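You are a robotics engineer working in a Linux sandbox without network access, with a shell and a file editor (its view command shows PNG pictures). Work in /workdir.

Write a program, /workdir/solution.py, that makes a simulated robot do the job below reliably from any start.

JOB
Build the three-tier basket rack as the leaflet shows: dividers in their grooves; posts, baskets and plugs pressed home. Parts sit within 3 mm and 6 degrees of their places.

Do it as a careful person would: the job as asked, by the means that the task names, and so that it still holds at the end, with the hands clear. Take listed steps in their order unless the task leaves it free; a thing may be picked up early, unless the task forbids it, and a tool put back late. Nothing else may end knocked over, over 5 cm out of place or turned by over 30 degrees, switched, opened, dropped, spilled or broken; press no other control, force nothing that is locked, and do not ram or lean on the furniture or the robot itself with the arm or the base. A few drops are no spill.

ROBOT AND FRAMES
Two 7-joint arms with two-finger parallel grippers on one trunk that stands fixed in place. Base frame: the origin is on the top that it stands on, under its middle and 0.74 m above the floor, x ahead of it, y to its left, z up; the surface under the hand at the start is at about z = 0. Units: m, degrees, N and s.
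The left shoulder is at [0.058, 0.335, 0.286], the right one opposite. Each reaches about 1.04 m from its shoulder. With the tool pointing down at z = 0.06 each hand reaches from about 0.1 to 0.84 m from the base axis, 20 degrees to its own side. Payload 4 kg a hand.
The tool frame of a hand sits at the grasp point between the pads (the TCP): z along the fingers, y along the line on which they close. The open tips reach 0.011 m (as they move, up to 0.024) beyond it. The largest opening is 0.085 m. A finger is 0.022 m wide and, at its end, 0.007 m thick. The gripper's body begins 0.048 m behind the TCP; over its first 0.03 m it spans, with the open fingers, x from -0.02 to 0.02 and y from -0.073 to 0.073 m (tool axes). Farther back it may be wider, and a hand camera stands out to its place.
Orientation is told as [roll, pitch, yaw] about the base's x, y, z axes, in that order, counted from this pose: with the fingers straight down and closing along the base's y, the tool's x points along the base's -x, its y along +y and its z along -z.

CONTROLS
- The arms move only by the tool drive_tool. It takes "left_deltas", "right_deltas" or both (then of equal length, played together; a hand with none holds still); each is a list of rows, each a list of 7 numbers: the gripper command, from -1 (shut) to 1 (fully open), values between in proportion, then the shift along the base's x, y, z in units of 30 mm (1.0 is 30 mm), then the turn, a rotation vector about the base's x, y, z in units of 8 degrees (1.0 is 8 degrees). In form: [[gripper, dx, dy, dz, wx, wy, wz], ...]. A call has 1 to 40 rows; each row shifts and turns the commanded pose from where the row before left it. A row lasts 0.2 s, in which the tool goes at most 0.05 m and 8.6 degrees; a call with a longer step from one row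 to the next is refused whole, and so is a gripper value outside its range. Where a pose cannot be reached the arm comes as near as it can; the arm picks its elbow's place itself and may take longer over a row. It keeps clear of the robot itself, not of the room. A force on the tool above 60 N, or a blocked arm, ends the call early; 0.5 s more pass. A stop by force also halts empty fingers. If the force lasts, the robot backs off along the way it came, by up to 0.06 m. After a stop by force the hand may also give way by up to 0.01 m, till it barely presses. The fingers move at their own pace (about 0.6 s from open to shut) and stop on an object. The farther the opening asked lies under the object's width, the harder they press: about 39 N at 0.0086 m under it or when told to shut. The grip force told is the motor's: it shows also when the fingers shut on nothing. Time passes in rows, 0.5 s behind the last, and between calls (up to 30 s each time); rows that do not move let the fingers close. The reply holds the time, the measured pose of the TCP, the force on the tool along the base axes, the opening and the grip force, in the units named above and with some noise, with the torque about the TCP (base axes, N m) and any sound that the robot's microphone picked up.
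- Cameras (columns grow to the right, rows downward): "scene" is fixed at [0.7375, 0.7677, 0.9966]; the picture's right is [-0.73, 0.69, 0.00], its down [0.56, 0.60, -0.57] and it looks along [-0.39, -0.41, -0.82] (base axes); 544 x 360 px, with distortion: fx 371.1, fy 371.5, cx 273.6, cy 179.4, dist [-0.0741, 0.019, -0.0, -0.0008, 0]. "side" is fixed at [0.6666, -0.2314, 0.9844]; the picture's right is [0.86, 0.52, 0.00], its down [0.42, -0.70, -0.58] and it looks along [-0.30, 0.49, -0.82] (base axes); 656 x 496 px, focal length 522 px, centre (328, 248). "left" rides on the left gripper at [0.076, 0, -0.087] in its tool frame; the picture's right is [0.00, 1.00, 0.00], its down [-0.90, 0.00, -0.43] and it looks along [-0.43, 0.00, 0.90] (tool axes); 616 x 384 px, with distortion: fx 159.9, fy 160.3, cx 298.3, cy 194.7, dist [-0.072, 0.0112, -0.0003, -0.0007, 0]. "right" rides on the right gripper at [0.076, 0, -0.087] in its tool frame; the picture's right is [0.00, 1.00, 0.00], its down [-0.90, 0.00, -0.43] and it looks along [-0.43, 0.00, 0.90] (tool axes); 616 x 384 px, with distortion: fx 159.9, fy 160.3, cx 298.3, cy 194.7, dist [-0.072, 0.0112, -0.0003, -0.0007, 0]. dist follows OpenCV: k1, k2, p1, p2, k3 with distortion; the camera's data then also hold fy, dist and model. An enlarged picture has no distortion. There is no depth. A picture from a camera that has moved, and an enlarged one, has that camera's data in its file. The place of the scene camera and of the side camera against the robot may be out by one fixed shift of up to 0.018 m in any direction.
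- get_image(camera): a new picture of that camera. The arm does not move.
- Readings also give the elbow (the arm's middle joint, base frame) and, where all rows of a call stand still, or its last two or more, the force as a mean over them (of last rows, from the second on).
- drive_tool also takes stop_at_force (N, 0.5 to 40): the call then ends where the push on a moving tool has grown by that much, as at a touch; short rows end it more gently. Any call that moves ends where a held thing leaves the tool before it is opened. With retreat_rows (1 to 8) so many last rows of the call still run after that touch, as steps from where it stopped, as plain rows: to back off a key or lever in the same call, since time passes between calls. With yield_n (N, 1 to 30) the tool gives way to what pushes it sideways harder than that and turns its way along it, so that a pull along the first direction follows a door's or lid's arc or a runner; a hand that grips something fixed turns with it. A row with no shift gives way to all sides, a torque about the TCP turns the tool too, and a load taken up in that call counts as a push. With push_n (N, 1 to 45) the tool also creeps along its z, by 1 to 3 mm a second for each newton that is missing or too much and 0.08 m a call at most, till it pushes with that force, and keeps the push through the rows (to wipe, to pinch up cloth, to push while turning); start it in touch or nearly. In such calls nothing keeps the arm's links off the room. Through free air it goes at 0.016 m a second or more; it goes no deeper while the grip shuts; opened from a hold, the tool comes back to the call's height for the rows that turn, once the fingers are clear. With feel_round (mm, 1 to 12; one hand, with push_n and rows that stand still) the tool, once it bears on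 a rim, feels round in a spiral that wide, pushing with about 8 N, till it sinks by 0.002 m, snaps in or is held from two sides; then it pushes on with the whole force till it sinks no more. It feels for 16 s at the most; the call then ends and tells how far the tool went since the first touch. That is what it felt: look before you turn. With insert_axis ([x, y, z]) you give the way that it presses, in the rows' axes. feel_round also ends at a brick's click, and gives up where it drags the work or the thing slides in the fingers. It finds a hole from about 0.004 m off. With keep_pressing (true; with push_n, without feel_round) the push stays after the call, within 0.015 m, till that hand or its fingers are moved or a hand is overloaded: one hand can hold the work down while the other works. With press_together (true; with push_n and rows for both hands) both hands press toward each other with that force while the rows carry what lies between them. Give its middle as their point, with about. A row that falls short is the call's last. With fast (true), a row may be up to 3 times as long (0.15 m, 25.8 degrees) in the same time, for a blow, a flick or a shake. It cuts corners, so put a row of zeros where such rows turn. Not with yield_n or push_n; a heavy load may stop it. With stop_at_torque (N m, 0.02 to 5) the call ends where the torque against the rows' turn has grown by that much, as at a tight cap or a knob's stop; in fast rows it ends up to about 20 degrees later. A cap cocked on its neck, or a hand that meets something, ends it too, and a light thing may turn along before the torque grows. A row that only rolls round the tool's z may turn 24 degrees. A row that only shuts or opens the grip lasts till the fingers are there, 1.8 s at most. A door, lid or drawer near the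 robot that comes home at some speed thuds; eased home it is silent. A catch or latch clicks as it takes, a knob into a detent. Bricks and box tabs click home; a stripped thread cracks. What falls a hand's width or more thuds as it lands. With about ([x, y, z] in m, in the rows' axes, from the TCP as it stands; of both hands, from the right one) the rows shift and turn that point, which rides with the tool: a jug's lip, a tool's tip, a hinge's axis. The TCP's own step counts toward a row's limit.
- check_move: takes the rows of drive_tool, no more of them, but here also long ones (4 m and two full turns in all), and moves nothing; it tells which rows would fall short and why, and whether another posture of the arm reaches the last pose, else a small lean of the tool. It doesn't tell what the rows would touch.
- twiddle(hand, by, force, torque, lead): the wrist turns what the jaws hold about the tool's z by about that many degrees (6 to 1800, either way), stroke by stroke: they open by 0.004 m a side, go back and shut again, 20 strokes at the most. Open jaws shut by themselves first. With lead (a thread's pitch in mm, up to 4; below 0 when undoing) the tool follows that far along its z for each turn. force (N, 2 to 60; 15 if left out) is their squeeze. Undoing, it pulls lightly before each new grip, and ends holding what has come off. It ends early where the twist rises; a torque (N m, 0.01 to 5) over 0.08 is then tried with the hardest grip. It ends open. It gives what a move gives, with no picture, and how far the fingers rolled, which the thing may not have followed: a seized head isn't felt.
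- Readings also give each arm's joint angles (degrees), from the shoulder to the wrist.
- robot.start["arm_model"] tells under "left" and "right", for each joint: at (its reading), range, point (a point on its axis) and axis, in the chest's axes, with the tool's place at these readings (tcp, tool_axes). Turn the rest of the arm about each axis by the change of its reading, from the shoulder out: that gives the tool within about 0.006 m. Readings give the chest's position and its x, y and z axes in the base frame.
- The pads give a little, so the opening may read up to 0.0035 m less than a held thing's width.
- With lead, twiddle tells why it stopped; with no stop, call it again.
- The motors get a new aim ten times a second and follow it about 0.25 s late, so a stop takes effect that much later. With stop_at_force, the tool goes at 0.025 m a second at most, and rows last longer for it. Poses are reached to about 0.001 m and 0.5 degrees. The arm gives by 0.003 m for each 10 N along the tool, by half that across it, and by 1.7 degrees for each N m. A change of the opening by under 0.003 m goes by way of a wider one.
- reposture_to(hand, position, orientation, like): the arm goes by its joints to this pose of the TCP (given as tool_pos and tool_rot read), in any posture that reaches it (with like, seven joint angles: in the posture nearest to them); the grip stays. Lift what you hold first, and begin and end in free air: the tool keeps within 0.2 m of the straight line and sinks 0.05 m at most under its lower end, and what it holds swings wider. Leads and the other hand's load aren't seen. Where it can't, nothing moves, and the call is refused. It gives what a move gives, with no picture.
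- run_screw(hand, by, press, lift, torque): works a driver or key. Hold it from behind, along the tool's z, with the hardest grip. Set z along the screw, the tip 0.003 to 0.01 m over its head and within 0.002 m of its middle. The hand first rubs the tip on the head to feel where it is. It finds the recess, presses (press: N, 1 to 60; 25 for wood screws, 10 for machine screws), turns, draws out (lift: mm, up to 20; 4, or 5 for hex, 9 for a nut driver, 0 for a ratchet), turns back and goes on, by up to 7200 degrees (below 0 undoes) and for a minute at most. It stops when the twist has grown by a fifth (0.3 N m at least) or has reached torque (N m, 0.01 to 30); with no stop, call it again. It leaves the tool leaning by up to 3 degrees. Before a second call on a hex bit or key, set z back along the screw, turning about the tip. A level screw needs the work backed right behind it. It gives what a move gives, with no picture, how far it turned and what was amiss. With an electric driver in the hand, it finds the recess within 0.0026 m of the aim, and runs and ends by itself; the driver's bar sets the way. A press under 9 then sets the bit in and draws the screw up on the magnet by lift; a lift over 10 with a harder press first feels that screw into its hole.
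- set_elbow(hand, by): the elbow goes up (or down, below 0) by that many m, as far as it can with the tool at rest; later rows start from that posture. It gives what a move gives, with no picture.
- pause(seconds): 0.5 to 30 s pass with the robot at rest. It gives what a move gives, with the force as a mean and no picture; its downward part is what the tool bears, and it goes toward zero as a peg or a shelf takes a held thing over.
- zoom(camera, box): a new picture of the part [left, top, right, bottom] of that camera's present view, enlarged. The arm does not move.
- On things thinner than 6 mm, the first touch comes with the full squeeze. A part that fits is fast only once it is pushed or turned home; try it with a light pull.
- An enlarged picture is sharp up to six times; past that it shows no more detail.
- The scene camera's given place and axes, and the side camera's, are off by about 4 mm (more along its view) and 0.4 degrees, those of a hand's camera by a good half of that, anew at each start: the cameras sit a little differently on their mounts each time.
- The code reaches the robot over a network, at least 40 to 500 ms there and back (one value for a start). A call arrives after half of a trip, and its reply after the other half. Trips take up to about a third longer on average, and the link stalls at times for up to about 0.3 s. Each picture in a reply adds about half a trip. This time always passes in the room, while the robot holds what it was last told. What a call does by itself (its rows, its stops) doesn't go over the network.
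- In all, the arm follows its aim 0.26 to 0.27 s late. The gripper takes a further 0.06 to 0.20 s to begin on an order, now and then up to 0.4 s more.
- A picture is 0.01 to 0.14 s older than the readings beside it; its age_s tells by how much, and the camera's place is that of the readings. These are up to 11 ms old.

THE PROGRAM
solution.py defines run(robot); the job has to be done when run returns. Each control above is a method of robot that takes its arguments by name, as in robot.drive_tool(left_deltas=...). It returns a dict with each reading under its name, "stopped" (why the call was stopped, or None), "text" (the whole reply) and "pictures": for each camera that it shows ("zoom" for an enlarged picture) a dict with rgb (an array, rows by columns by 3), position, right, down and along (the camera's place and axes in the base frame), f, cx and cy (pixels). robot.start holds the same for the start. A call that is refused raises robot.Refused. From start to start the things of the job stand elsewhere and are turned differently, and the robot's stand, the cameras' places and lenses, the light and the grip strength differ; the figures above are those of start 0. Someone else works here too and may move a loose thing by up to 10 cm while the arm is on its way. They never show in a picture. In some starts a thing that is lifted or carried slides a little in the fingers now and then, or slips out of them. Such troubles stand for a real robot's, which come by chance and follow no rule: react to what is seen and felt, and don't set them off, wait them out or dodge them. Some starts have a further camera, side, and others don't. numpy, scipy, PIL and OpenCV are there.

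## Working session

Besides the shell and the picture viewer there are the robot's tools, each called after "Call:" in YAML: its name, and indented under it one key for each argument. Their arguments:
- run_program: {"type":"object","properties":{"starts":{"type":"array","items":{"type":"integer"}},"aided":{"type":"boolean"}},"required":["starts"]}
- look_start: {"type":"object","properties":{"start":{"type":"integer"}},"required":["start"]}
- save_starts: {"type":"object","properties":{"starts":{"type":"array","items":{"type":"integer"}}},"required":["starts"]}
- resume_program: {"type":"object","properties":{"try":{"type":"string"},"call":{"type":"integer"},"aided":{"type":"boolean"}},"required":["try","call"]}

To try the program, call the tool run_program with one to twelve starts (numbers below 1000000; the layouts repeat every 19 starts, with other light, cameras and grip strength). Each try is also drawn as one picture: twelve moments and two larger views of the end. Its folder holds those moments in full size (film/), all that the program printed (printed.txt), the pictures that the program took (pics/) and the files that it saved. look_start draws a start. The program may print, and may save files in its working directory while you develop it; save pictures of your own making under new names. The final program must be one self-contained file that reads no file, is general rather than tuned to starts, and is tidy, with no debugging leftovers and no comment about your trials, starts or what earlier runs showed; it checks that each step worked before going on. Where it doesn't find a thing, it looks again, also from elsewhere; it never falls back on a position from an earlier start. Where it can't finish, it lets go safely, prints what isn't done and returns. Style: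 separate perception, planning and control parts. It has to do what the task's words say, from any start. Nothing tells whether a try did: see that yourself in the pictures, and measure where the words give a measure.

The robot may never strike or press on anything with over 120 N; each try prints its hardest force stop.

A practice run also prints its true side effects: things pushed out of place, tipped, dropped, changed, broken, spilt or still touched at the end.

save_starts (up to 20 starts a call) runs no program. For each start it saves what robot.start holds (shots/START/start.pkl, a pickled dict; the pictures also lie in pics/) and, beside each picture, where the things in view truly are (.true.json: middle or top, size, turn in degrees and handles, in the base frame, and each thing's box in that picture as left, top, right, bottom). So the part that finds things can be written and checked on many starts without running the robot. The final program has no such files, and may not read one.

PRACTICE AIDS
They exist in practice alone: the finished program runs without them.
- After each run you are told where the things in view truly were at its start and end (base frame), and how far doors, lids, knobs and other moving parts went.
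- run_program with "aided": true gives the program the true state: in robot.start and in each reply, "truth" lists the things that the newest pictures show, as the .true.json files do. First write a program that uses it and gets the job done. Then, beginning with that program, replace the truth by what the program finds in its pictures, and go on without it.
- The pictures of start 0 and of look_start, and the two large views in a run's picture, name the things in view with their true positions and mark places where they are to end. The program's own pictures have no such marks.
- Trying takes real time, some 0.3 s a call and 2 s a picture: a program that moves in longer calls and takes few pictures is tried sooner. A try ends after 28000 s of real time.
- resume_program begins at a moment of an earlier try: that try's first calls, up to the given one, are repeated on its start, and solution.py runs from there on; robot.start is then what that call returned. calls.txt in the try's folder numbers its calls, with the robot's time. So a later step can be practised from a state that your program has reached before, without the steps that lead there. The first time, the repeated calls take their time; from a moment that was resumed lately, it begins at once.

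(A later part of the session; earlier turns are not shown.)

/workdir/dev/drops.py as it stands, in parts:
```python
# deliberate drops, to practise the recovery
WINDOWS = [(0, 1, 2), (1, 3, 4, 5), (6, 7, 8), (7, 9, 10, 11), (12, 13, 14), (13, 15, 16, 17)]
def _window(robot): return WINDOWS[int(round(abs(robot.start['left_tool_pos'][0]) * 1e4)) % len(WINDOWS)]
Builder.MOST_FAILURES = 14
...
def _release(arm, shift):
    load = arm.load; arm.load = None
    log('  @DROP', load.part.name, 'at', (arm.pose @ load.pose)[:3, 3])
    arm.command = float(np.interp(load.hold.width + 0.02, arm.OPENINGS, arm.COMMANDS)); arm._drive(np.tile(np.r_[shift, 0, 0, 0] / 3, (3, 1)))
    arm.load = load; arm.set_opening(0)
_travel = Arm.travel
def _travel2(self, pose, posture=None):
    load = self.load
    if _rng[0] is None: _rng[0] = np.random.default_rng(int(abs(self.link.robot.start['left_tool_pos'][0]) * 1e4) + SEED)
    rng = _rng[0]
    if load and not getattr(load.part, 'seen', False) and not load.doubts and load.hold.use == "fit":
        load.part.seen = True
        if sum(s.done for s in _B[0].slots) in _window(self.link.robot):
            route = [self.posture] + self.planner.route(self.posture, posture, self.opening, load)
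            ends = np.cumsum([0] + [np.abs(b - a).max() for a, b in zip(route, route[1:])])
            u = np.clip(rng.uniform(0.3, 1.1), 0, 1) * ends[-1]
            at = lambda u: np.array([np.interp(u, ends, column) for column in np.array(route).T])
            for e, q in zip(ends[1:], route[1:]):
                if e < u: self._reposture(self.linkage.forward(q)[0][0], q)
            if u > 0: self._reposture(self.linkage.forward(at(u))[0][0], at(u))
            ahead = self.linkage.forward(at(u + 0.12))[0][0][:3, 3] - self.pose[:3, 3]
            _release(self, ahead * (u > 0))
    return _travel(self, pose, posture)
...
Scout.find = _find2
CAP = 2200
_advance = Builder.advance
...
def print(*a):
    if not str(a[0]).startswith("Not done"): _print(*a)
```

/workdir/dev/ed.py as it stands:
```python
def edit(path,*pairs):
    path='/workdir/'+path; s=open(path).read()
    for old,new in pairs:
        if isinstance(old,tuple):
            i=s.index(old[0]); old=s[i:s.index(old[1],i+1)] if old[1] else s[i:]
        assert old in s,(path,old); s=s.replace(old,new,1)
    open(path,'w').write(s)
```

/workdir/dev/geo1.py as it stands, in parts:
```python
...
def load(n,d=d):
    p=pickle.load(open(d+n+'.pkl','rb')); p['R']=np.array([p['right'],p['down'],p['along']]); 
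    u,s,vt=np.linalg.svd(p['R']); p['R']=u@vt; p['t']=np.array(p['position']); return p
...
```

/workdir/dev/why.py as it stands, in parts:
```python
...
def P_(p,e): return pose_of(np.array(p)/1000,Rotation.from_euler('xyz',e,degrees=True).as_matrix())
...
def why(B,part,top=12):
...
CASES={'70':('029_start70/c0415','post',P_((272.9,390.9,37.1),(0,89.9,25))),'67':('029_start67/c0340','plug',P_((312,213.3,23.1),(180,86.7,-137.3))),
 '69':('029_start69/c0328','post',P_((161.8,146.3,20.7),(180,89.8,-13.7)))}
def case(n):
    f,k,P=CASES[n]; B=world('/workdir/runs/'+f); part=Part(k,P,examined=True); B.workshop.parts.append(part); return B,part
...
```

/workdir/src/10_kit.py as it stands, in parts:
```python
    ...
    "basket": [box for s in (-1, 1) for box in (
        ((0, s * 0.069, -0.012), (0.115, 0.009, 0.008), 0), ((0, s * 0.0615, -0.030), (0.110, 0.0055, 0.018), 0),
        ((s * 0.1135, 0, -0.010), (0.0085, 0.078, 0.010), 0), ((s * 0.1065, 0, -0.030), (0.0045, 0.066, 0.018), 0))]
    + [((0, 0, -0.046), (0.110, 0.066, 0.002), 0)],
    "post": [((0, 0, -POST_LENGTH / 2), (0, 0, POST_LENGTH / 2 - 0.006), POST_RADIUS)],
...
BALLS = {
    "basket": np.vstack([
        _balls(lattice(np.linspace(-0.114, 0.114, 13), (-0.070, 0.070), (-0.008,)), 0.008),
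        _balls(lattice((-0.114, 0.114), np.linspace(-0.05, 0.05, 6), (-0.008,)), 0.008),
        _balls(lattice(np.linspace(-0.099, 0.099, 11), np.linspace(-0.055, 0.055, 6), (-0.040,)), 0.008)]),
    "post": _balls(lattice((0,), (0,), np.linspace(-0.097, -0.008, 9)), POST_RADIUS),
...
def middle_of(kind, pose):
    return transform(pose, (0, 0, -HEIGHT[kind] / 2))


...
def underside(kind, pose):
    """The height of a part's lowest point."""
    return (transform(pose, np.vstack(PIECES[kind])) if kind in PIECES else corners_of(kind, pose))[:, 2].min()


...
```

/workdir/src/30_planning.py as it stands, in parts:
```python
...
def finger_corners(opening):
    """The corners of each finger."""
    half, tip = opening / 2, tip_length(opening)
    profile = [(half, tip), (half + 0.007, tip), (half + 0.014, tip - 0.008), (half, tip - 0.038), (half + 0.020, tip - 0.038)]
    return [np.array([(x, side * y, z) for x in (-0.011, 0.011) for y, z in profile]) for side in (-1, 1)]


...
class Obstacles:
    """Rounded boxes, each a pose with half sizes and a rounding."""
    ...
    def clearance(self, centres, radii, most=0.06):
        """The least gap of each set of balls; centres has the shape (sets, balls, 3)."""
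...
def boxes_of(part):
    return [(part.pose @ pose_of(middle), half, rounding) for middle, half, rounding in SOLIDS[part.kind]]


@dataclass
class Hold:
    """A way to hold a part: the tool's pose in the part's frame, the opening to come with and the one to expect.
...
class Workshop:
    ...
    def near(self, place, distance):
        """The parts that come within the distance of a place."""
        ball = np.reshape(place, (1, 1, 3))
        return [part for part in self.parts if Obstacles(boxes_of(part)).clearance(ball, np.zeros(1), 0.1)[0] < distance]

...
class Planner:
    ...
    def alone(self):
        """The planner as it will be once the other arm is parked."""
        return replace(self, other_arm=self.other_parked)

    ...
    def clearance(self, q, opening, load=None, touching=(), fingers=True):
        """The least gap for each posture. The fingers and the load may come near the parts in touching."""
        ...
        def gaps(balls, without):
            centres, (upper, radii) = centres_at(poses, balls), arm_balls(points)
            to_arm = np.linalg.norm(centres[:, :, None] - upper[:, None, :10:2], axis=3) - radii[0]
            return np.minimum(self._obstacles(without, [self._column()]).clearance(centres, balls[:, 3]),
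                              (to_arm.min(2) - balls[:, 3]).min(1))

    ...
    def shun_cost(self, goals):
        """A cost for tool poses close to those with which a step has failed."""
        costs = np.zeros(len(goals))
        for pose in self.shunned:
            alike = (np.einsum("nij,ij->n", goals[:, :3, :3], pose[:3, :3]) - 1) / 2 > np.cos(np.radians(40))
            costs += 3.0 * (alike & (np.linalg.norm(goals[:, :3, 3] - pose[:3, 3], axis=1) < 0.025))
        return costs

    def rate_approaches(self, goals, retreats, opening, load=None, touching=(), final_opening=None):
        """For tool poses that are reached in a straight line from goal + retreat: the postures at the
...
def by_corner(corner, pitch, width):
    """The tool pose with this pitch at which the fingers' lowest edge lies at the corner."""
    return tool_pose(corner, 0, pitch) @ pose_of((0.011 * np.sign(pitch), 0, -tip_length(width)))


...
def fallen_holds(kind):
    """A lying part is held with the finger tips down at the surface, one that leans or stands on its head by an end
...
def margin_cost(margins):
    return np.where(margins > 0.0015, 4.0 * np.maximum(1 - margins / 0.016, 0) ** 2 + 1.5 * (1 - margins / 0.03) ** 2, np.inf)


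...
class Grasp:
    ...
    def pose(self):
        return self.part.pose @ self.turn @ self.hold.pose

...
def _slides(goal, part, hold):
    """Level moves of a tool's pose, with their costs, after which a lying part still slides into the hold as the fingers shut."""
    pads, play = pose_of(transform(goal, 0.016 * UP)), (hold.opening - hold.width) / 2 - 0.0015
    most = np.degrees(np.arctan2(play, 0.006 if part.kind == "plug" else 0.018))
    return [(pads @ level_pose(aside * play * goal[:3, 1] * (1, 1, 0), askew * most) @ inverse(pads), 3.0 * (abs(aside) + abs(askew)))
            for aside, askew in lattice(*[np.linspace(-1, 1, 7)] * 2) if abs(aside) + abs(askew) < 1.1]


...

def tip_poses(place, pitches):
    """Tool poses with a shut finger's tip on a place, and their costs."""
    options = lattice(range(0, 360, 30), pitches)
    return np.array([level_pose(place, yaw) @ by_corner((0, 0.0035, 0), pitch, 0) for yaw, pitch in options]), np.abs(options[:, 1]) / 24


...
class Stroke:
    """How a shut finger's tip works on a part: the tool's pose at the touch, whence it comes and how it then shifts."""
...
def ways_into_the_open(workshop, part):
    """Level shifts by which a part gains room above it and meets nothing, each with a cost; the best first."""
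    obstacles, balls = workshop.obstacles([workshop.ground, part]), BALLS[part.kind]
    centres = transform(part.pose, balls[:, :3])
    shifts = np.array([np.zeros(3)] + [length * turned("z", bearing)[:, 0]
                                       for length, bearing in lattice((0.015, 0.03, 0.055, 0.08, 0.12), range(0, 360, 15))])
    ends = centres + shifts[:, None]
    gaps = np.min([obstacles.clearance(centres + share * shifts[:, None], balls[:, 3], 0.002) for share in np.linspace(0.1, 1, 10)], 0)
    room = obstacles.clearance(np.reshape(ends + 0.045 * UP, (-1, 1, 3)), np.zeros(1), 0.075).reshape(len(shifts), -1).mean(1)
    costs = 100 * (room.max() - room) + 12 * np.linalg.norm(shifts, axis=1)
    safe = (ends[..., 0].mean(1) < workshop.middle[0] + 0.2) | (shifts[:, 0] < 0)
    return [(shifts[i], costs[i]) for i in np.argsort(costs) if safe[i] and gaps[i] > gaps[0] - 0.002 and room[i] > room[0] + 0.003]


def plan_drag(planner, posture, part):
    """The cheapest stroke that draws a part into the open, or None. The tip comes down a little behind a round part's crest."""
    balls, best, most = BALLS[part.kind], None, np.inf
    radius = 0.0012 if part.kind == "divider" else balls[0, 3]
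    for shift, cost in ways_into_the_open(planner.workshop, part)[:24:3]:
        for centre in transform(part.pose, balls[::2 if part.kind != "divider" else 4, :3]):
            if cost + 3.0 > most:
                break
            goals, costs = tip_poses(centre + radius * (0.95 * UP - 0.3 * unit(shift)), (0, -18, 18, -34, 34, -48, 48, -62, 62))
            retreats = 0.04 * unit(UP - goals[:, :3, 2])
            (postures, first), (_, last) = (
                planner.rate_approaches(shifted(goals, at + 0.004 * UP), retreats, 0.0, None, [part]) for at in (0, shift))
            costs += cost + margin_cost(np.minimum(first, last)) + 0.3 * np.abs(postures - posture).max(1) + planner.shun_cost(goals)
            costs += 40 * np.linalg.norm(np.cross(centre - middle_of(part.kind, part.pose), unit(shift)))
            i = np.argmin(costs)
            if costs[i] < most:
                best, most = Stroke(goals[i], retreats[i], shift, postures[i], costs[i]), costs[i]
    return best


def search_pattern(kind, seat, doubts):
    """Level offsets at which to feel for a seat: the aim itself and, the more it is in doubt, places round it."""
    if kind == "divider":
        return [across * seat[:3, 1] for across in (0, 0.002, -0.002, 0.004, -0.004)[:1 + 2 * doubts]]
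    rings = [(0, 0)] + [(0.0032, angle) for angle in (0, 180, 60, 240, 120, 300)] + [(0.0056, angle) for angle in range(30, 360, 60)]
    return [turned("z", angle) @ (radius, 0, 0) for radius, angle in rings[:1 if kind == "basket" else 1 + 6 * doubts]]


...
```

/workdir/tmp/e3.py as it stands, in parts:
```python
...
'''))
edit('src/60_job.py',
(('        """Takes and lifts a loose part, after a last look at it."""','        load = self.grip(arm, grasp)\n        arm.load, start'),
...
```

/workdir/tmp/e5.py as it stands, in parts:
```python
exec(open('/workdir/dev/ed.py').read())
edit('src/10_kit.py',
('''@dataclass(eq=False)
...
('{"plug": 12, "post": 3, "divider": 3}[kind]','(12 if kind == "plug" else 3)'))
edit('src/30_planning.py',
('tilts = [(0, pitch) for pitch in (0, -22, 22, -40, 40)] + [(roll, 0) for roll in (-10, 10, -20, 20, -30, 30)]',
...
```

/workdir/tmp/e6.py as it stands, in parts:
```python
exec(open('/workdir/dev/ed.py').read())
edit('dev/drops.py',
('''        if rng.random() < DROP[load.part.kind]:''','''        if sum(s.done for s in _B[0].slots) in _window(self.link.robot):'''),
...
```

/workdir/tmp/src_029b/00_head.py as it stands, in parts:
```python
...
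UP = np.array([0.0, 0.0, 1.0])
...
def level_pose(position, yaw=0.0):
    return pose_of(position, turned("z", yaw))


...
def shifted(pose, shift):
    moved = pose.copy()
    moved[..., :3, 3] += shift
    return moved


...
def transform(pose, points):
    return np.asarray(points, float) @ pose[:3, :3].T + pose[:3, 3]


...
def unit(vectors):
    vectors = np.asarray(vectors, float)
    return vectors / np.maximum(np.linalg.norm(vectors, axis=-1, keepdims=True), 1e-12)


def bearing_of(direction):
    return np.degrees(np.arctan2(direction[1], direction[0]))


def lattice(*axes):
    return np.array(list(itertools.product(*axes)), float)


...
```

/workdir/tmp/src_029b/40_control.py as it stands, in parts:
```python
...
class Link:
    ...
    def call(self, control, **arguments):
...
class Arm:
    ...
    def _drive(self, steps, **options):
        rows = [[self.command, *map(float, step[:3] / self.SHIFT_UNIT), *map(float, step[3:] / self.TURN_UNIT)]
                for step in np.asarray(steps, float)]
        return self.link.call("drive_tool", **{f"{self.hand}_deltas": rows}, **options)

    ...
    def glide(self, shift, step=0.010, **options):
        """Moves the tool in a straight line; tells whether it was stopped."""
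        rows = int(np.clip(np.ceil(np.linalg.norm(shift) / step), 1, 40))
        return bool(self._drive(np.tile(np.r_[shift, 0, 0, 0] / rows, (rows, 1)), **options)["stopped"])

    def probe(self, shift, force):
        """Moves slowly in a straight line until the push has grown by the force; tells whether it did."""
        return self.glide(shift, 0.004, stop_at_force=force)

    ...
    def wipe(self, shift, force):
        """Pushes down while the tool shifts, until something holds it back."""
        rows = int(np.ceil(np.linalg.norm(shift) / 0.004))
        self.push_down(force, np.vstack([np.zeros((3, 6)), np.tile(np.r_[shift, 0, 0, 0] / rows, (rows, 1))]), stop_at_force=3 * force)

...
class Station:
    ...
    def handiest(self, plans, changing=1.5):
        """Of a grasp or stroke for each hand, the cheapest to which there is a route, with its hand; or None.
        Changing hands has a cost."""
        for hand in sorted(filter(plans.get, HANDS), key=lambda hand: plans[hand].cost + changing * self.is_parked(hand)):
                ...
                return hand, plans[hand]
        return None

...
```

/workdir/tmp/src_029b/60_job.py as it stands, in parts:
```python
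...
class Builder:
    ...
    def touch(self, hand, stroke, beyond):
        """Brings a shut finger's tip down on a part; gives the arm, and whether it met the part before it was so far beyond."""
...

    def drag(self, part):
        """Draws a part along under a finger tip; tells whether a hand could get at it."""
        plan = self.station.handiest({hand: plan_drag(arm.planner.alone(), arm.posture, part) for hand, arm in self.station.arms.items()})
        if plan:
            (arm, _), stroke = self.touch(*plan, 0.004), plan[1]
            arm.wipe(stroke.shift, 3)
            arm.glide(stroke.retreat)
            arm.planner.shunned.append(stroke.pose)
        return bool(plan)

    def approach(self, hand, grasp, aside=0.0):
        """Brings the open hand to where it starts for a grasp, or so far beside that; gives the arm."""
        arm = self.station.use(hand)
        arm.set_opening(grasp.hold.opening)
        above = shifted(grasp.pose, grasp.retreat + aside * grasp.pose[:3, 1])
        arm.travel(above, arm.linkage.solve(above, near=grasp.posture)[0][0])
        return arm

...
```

```bash
cd /workdir && python - <<'EOF'
exec(open('/workdir/dev/ed.py').read())
edit('src/30_planning.py',('0.006 if part.kind == "plug" else 0.018','0.006 if (part.kind, hold.use) == ("plug", "move") else 0.018'),
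(('def tip_poses','@dataclass\nclass Stroke'),'''def tip_poses(place, pitches, bearing=0.0):
    """Tool poses with a shut finger's tip on a place, and their costs. It had best be square to the bearing."""
    options = lattice(range(0, 360, 30), pitches)
    poses = np.array([level_pose(place, bearing + yaw) @ by_corner((0, 0.0035, 0), pitch, 0) for yaw, pitch in options])
    return poses, np.abs(options[:, 1]) / 24 + 0.5 * (options[:, 0] % 90 > 0)


'''),
(('def plan_drag','def search_pattern'),'''def _tip_places(part, way):
    """Where a finger tip may come down to move a part one way, with costs: on a flat part, and behind a round one or,
    for want of room, on its back."""
    balls = BALLS[part.kind]
    centres, middle = transform(part.pose, balls[:, :3]), middle_of(part.kind, part.pose)
    if part.kind == "divider":
        places = [(centre + 0.0012 * UP, 0) for centre in centres[::4]]
    else:
        radius, own = balls[0, 3], Obstacles(boxes_of(part))
        places = [(centre - (radius + gap) * way - 0.002 * UP, 100 * gap) for centre in centres[::2] for gap in (0.006, 0.012, 0.020)]
        places = [(place, cost) for place, cost in places if own.clearance(place[None, None], np.zeros(1))[0] > 0.004]
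        places += [(centre + radius * (0.8 * UP - 0.6 * way), 8) for centre in centres[::2]]
    return [(place, cost + 40 * np.linalg.norm(np.cross(place - middle, way))) for place, cost in places]


def plan_drag(planner, posture, part):
    """The cheapest stroke that moves a part into the open, or None."""
    planner, best, most = replace(planner, leeway=0.0025), None, np.inf
    for shift, shift_cost in ways_into_the_open(planner.workshop, part):
        for place, cost in _tip_places(part, unit(shift)):
            if shift_cost + cost + 3.0 > most:
                continue
            goals, costs = tip_poses(place, (0, -18, 18, -34, 34, -48, 48, -62, 62), bearing_of(shift))
            retreats, on_top = 0.04 * unit(UP - goals[:, :3, 2]), planner.workshop.near(place, 0.002).count(part)
            (postures, first), (_, last) = (planner.rate_approaches(shifted(goals, at + 0.002 * UP), retreats, 0.0, None, touching)
                                            for at, touching in ((0, [part] * on_top), (shift, [part])))
            costs += (shift_cost + cost + margin_cost(np.minimum(first, last)) + 0.3 * np.abs(postures - posture).max(1)
                      + planner.shun_cost(goals))
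            i = np.argmin(costs)
            if costs[i] < most:
                best, most = Stroke(goals[i], retreats[i], shift, postures[i], costs[i]), costs[i]
    return best


'''),
('''    return [(shifts[i], costs[i]) for i in np.argsort(costs) if safe[i] and gaps[i] > gaps[0] - 0.002 and room[i] > room[0] + 0.003]
''','''    ways = []
    for i in np.argsort(costs):
        fresh = all(np.linalg.norm(shifts[i] - other) > 0.4 * np.linalg.norm(other) for other, _ in ways)
        if fresh and safe[i] and gaps[i] > gaps[0] - 0.002 and room[i] > room[0] + 0.003:
            ways.append((shifts[i], costs[i]))
    return ways[:14]
'''))
edit('src/60_job.py',(('    def drag','    def approach'),'''    def drag(self, part):
        """Pushes a part along with a finger tip, or draws it along under the tip; tells whether a hand could get at it."""
        plan = self.station.handiest({hand: plan_drag(arm.planner.alone(), arm.posture, part) for hand, arm in self.station.arms.items()})
        if plan:
            (arm, on_top), stroke = self.touch(*plan, 0.004), plan[1]
            if on_top:
                arm.wipe(stroke.shift, 3)
            else:
                arm.probe(stroke.shift, 5)
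            arm.glide(stroke.retreat)
            arm.planner.shunned.append(stroke.pose)
        return bool(plan)

'''))
EOF
cat > tmp/t2.py <<'EOF'
exec(open('/workdir/dev/why.py').read())
CASES['68a']=('029_start68/c0598','plug',P_((389.3,-107.9,26.8),(0,67.9,-100.4)))
B,part=case('68a')
print([(round(h.cost,1),round((transform(part.pose@h.pose,np.vstack(finger_corners(h.opening)))[:,2].min()-underside('plug',part.pose))*1000,1)) for h in fallen_holds('plug')[::4] if h.use=='move'])
for n in sys.argv[1:] or CASES:
    B,part=case(n); t=time.time()
    print([( (s*1000).round()[:2].tolist(),round(c,1)) for s,c in ways_into_the_open(B.workshop,part)])
    p=B.station.handiest({h:plan_drag(a.planner.alone(),a.posture,part) for h,a in B.station.arms.items()})
    if p:
        g=p[1]; print(n,p[0],f'cost {g.cost:.1f} z={g.pose[:3,2].round(2)} y={g.pose[:3,1].round(2)} tip',transform(g.pose,0.024*UP),'shift',g.shift,'mid',middle_of(part.kind,part.pose),f'{time.time()-t:.1f}s')
    else: print(n,None,f'{time.time()-t:.1f}s')
EOF
OMP_NUM_THREADS=1 python tmp/t2.py | sed 's/np.float64//g'
```

```text
[((0.0), (0.1)), ((1.0), (-7.1)), ((0.5), (1.2)), ((1.5), (-7.2)), ((0.5), (6.4)), ((1.5), (-7.2)), ((1.0), (0.7)), ((2.0), (-7.4)), ((1.0), (7.3)), ((2.0), (-7.4)), ((1.4), (0.6)), ((2.4), (-7.6)), ((1.4), (6.8)), ((2.4), (-7.6)), ((1.6), (1.1)), ((2.6), (-7.8)), ((1.6), (6.0)), ((2.6), (-7.8)), ((0.0), (2.5)), ((1.0), (2.2)), ((0.5), (2.6)), ((1.5), (2.1)), ((0.5), (2.4)), ((1.5), (2.1)), ((1.0), (2.5)), ((2.0), (1.9)), ((1.0), (2.2)), ((2.0), (1.9)), ((1.4), (2.2)), ((2.4), (1.6)), ((1.4), (1.9)), ((2.4), (1.6)), ((1.6), (1.9)), ((2.6), (1.4)), ((1.6), (1.7)), ((2.6), (1.4))]
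[]
70 None 0.0s
[([40.0, -69.0], (2.4)), ([60.0, 104.0], (2.6)), ([48.0, -28.0], (2.8)), ([48.0, 27.0], (2.8)), ([55.0, 0.0], (3.0)), ([31.0, -116.0], (3.5)), ([69.0, 40.0], (4.0)), ([69.0, -40.0], (4.0)), ([30.0, 0.0], (4.2)), ([26.0, -15.0], (4.6)), ([26.0, 15.0], (4.6)), ([28.0, 48.0], (4.7)), ([15.0, 0.0], (5.5)), ([15.0, -26.0], (5.7))]
67 right cost 13.8 z=[-0.62  0.62 -0.47] y=[0.71 0.71 0.  ] tip [0.2988 0.2336 0.0313] shift [ 0.0311 -0.1159  0.    ] mid [0.3036 0.2055 0.0238] 10.2s
[([-104.0, 60.0], (1.4)), ([116.0, -31.0], (2.8)), ([-21.0, -77.0], (3.8)), ([-48.0, 27.0], (3.9)), ([-0.0, -120.0], (4.3)), ([-60.0, 104.0], (4.3)), ([-21.0, 21.0], (4.7)), ([-57.0, -57.0], (4.8)), ([-120.0, 0.0], (5.0)), ([14.0, -53.0], (5.1)), ([53.0, 14.0], (5.1)), ([-7.0, 13.0], (5.2)), ([85.0, -85.0], (5.2)), ([77.0, 21.0], (5.2))]
69 right cost 10.8 z=[ 0.  0. -1.] y=[-0.5   0.87  0.  ] tip [0.1678 0.1679 0.0187] shift [-0.   -0.12  0.  ] mid [0.2128 0.1339 0.0209] 26.9s
[([-60.0, -104.0], (1.4)), ([-0.0, -120.0], (1.4)), ([-14.0, -53.0], (3.3))]
68a right cost 5.8 z=[-0.31  0.   -0.95] y=[0. 1. 0.] tip [ 0.3803 -0.0672  0.0248] shift [-0.   -0.12  0.  ] mid [ 0.3912 -0.0974  0.0225] 1.3s
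```

```bash
cd /workdir && grep -n "BASKET_HULL =" -A3 src/*.py; python - <<'EOF'
exec(open('/workdir/dev/ed.py').read())
edit('src/10_kit.py',('(0.110, 0.0055, 0.018)','(0.096, 0.0055, 0.018)'),('(0.0045, 0.066, 0.018)','(0.0045, 0.052, 0.018)'),('(0.110, 0.066, 0.002)','(0.102, 0.056, 0.002)'))
edit('src/30_planning.py',('''    costs = 100 * (room.max() - room) + 12 * np.linalg.norm(shifts, axis=1)
    safe = (ends[..., 0].mean(1) < workshop.middle[0] + 0.2) | (shifts[:, 0] < 0)
''','''    ahead, aside, _ = (ends.mean(1) - workshop.middle).T
    costs = 100 * (room.max() - room) + 12 * np.linalg.norm(shifts, axis=1) + 4.0 * ((ahead < -0.10) | (np.abs(aside) > 0.43))
    safe = (ahead < 0.2) | (shifts[:, 0] < 0)
'''),('''    """Level shifts by which a part gains room above it and meets nothing, each with a cost; the best first."""''','''    """Level shifts by which a part gains room above it and meets nothing, each with a cost; the best first.
    It had best stay on the board, and must keep from the table's edge."""'''))
EOF
OMP_NUM_THREADS=1 python tmp/t2.py 69 | sed 's/np.float64//g' | tail -2; OMP_NUM_THREADS=1 python tmp/t.py 69 70; time OMP_NUM_THREADS=1 python dev/cover.py "(1,4,10,15,17)" 30
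```

```text
src/20_perception.py:95:BASKET_HULL = np.vstack([(SOCKETS[:, None] + _CORNER + (0, 0, z)).reshape(-1, 3) for z in (0, -0.022)]
src/20_perception.py-96-                        + [lattice((-0.106, 0.106), (-0.060, 0.060), (-BASKET_HEIGHT,))])
src/20_perception.py-97-
src/20_perception.py-98-
[([116.0, -31.0], (2.8)), ([-39.0, 39.0], (4.6)), ([-21.0, 21.0], (4.7)), ([53.0, 14.0], (5.1)), ([-7.0, 13.0], (5.2)), ([77.0, 21.0], (5.2)), ([0.0, 15.0], (5.2)), ([-8.0, 29.0], (5.3)), ([-29.0, 8.0], (5.4)), ([8.0, 13.0], (5.4)), ([-13.0, 7.0], (5.4)), ([-104.0, 60.0], (5.4)), ([26.0, 15.0], (5.5)), ([53.0, -14.0], (5.5))]
69 right cost 14.0 z=[ 0.  0. -1.] y=[0.97 0.26 0.  ] tip [0.168  0.1466 0.0275] shift [ 0.1159 -0.0311  0.    ] mid [0.2128 0.1339 0.0209] 24.2s
69 None 0.6s
70 left pass 0.031 hold 0.6 cost 8.0 z=[-0.4  -0.14 -0.91] y=[ 0.33 -0.94 -0.  ] low 0.0305 under 0.0285 turn [ -0.  -10.2  -0.5] [ 5.66  0.   -0.01] 0.8s
1 divider {'pass': 29, 'drag': 1} time 3.0/5.0
     
4 post {'pass': 8, 'fit': 22} time 2.5/7.3
     
10 post {'fit': 14, 'pass': 16} time 3.5/13.0
     
15 plug {'fit': 22, 'move': 4, 'pass': 3, 'fit+': 1} time 2.4/14.7
     
17 plug {'fit': 17, 'floor': 10, 'move': 2, 'drag': 1} time 2.9/9.8
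     
real	3m38.097s
user	7m8.187s
sys	0m0.174s
```

```bash
cd /workdir && python - <<'EOF'
exec(open('/workdir/dev/ed.py').read())
edit('dev/drops.py',(('WINDOWS =','def _window'),'WINDOWS = [range(n, 18) for n in (0, 2, 4, 6, 8, 10, 12, 14, 14)]\n'),
('''    arm.command = float(np.interp(load.hold.width + 0.02, arm.OPENINGS, arm.COMMANDS)); arm._drive(np.tile(np.r_[shift, 0, 0, 0] / 3, (3, 1)))
''','''    arm.command = float(np.interp(load.hold.width + 0.02, arm.OPENINGS, arm.COMMANDS))
    step = shift / 4; step = step * min(1, 0.04 / (np.linalg.norm(step) + 1e-9))
    arm.link.call("drive_tool", **{arm.hand + "_deltas": [[g, *map(float, step / 0.03), 0, 0, 0] for g in (-1, -1, arm.command, arm.command)]})
'''),
('np.clip(rng.uniform(0.3, 1.1), 0, 1) * ends[-1]','max(0.0, rng.uniform(0.2, 1.0) * ends[-1] - 0.1)'),('at(u + 0.12)','at(u + 0.22)'),('ahead * (u > 0)','ahead'),('CAP = 2200','CAP = 2000'))
EOF
OMP_NUM_THREADS=1 python -u dev/fake.py 0,4 2>&1 | tail -5; dev/build dev/drops.py
```

```text
The rack is built.
0 l2.7 l3.0 l1.4 l1.6 l2.3 l2.7 l1.5 l2.1 l1.4 l1.5 l1.6 l2.0 l0.9 l1.3 l3.1 l0.9 l0.7 l2.1 sim 686 wall 18 pics 34 far 0.49
The rack is built.
4 l2.7 l3.0 l1.4 l1.6 l2.3 l2.7 l1.6 l2.1 l1.4 l1.5 l1.6 l1.9 l0.9 l1.3 l3.1 l2.2 l0.7 l2.1 sim 684 wall 17 pics 34 far 0.49
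2699 solution.py
```

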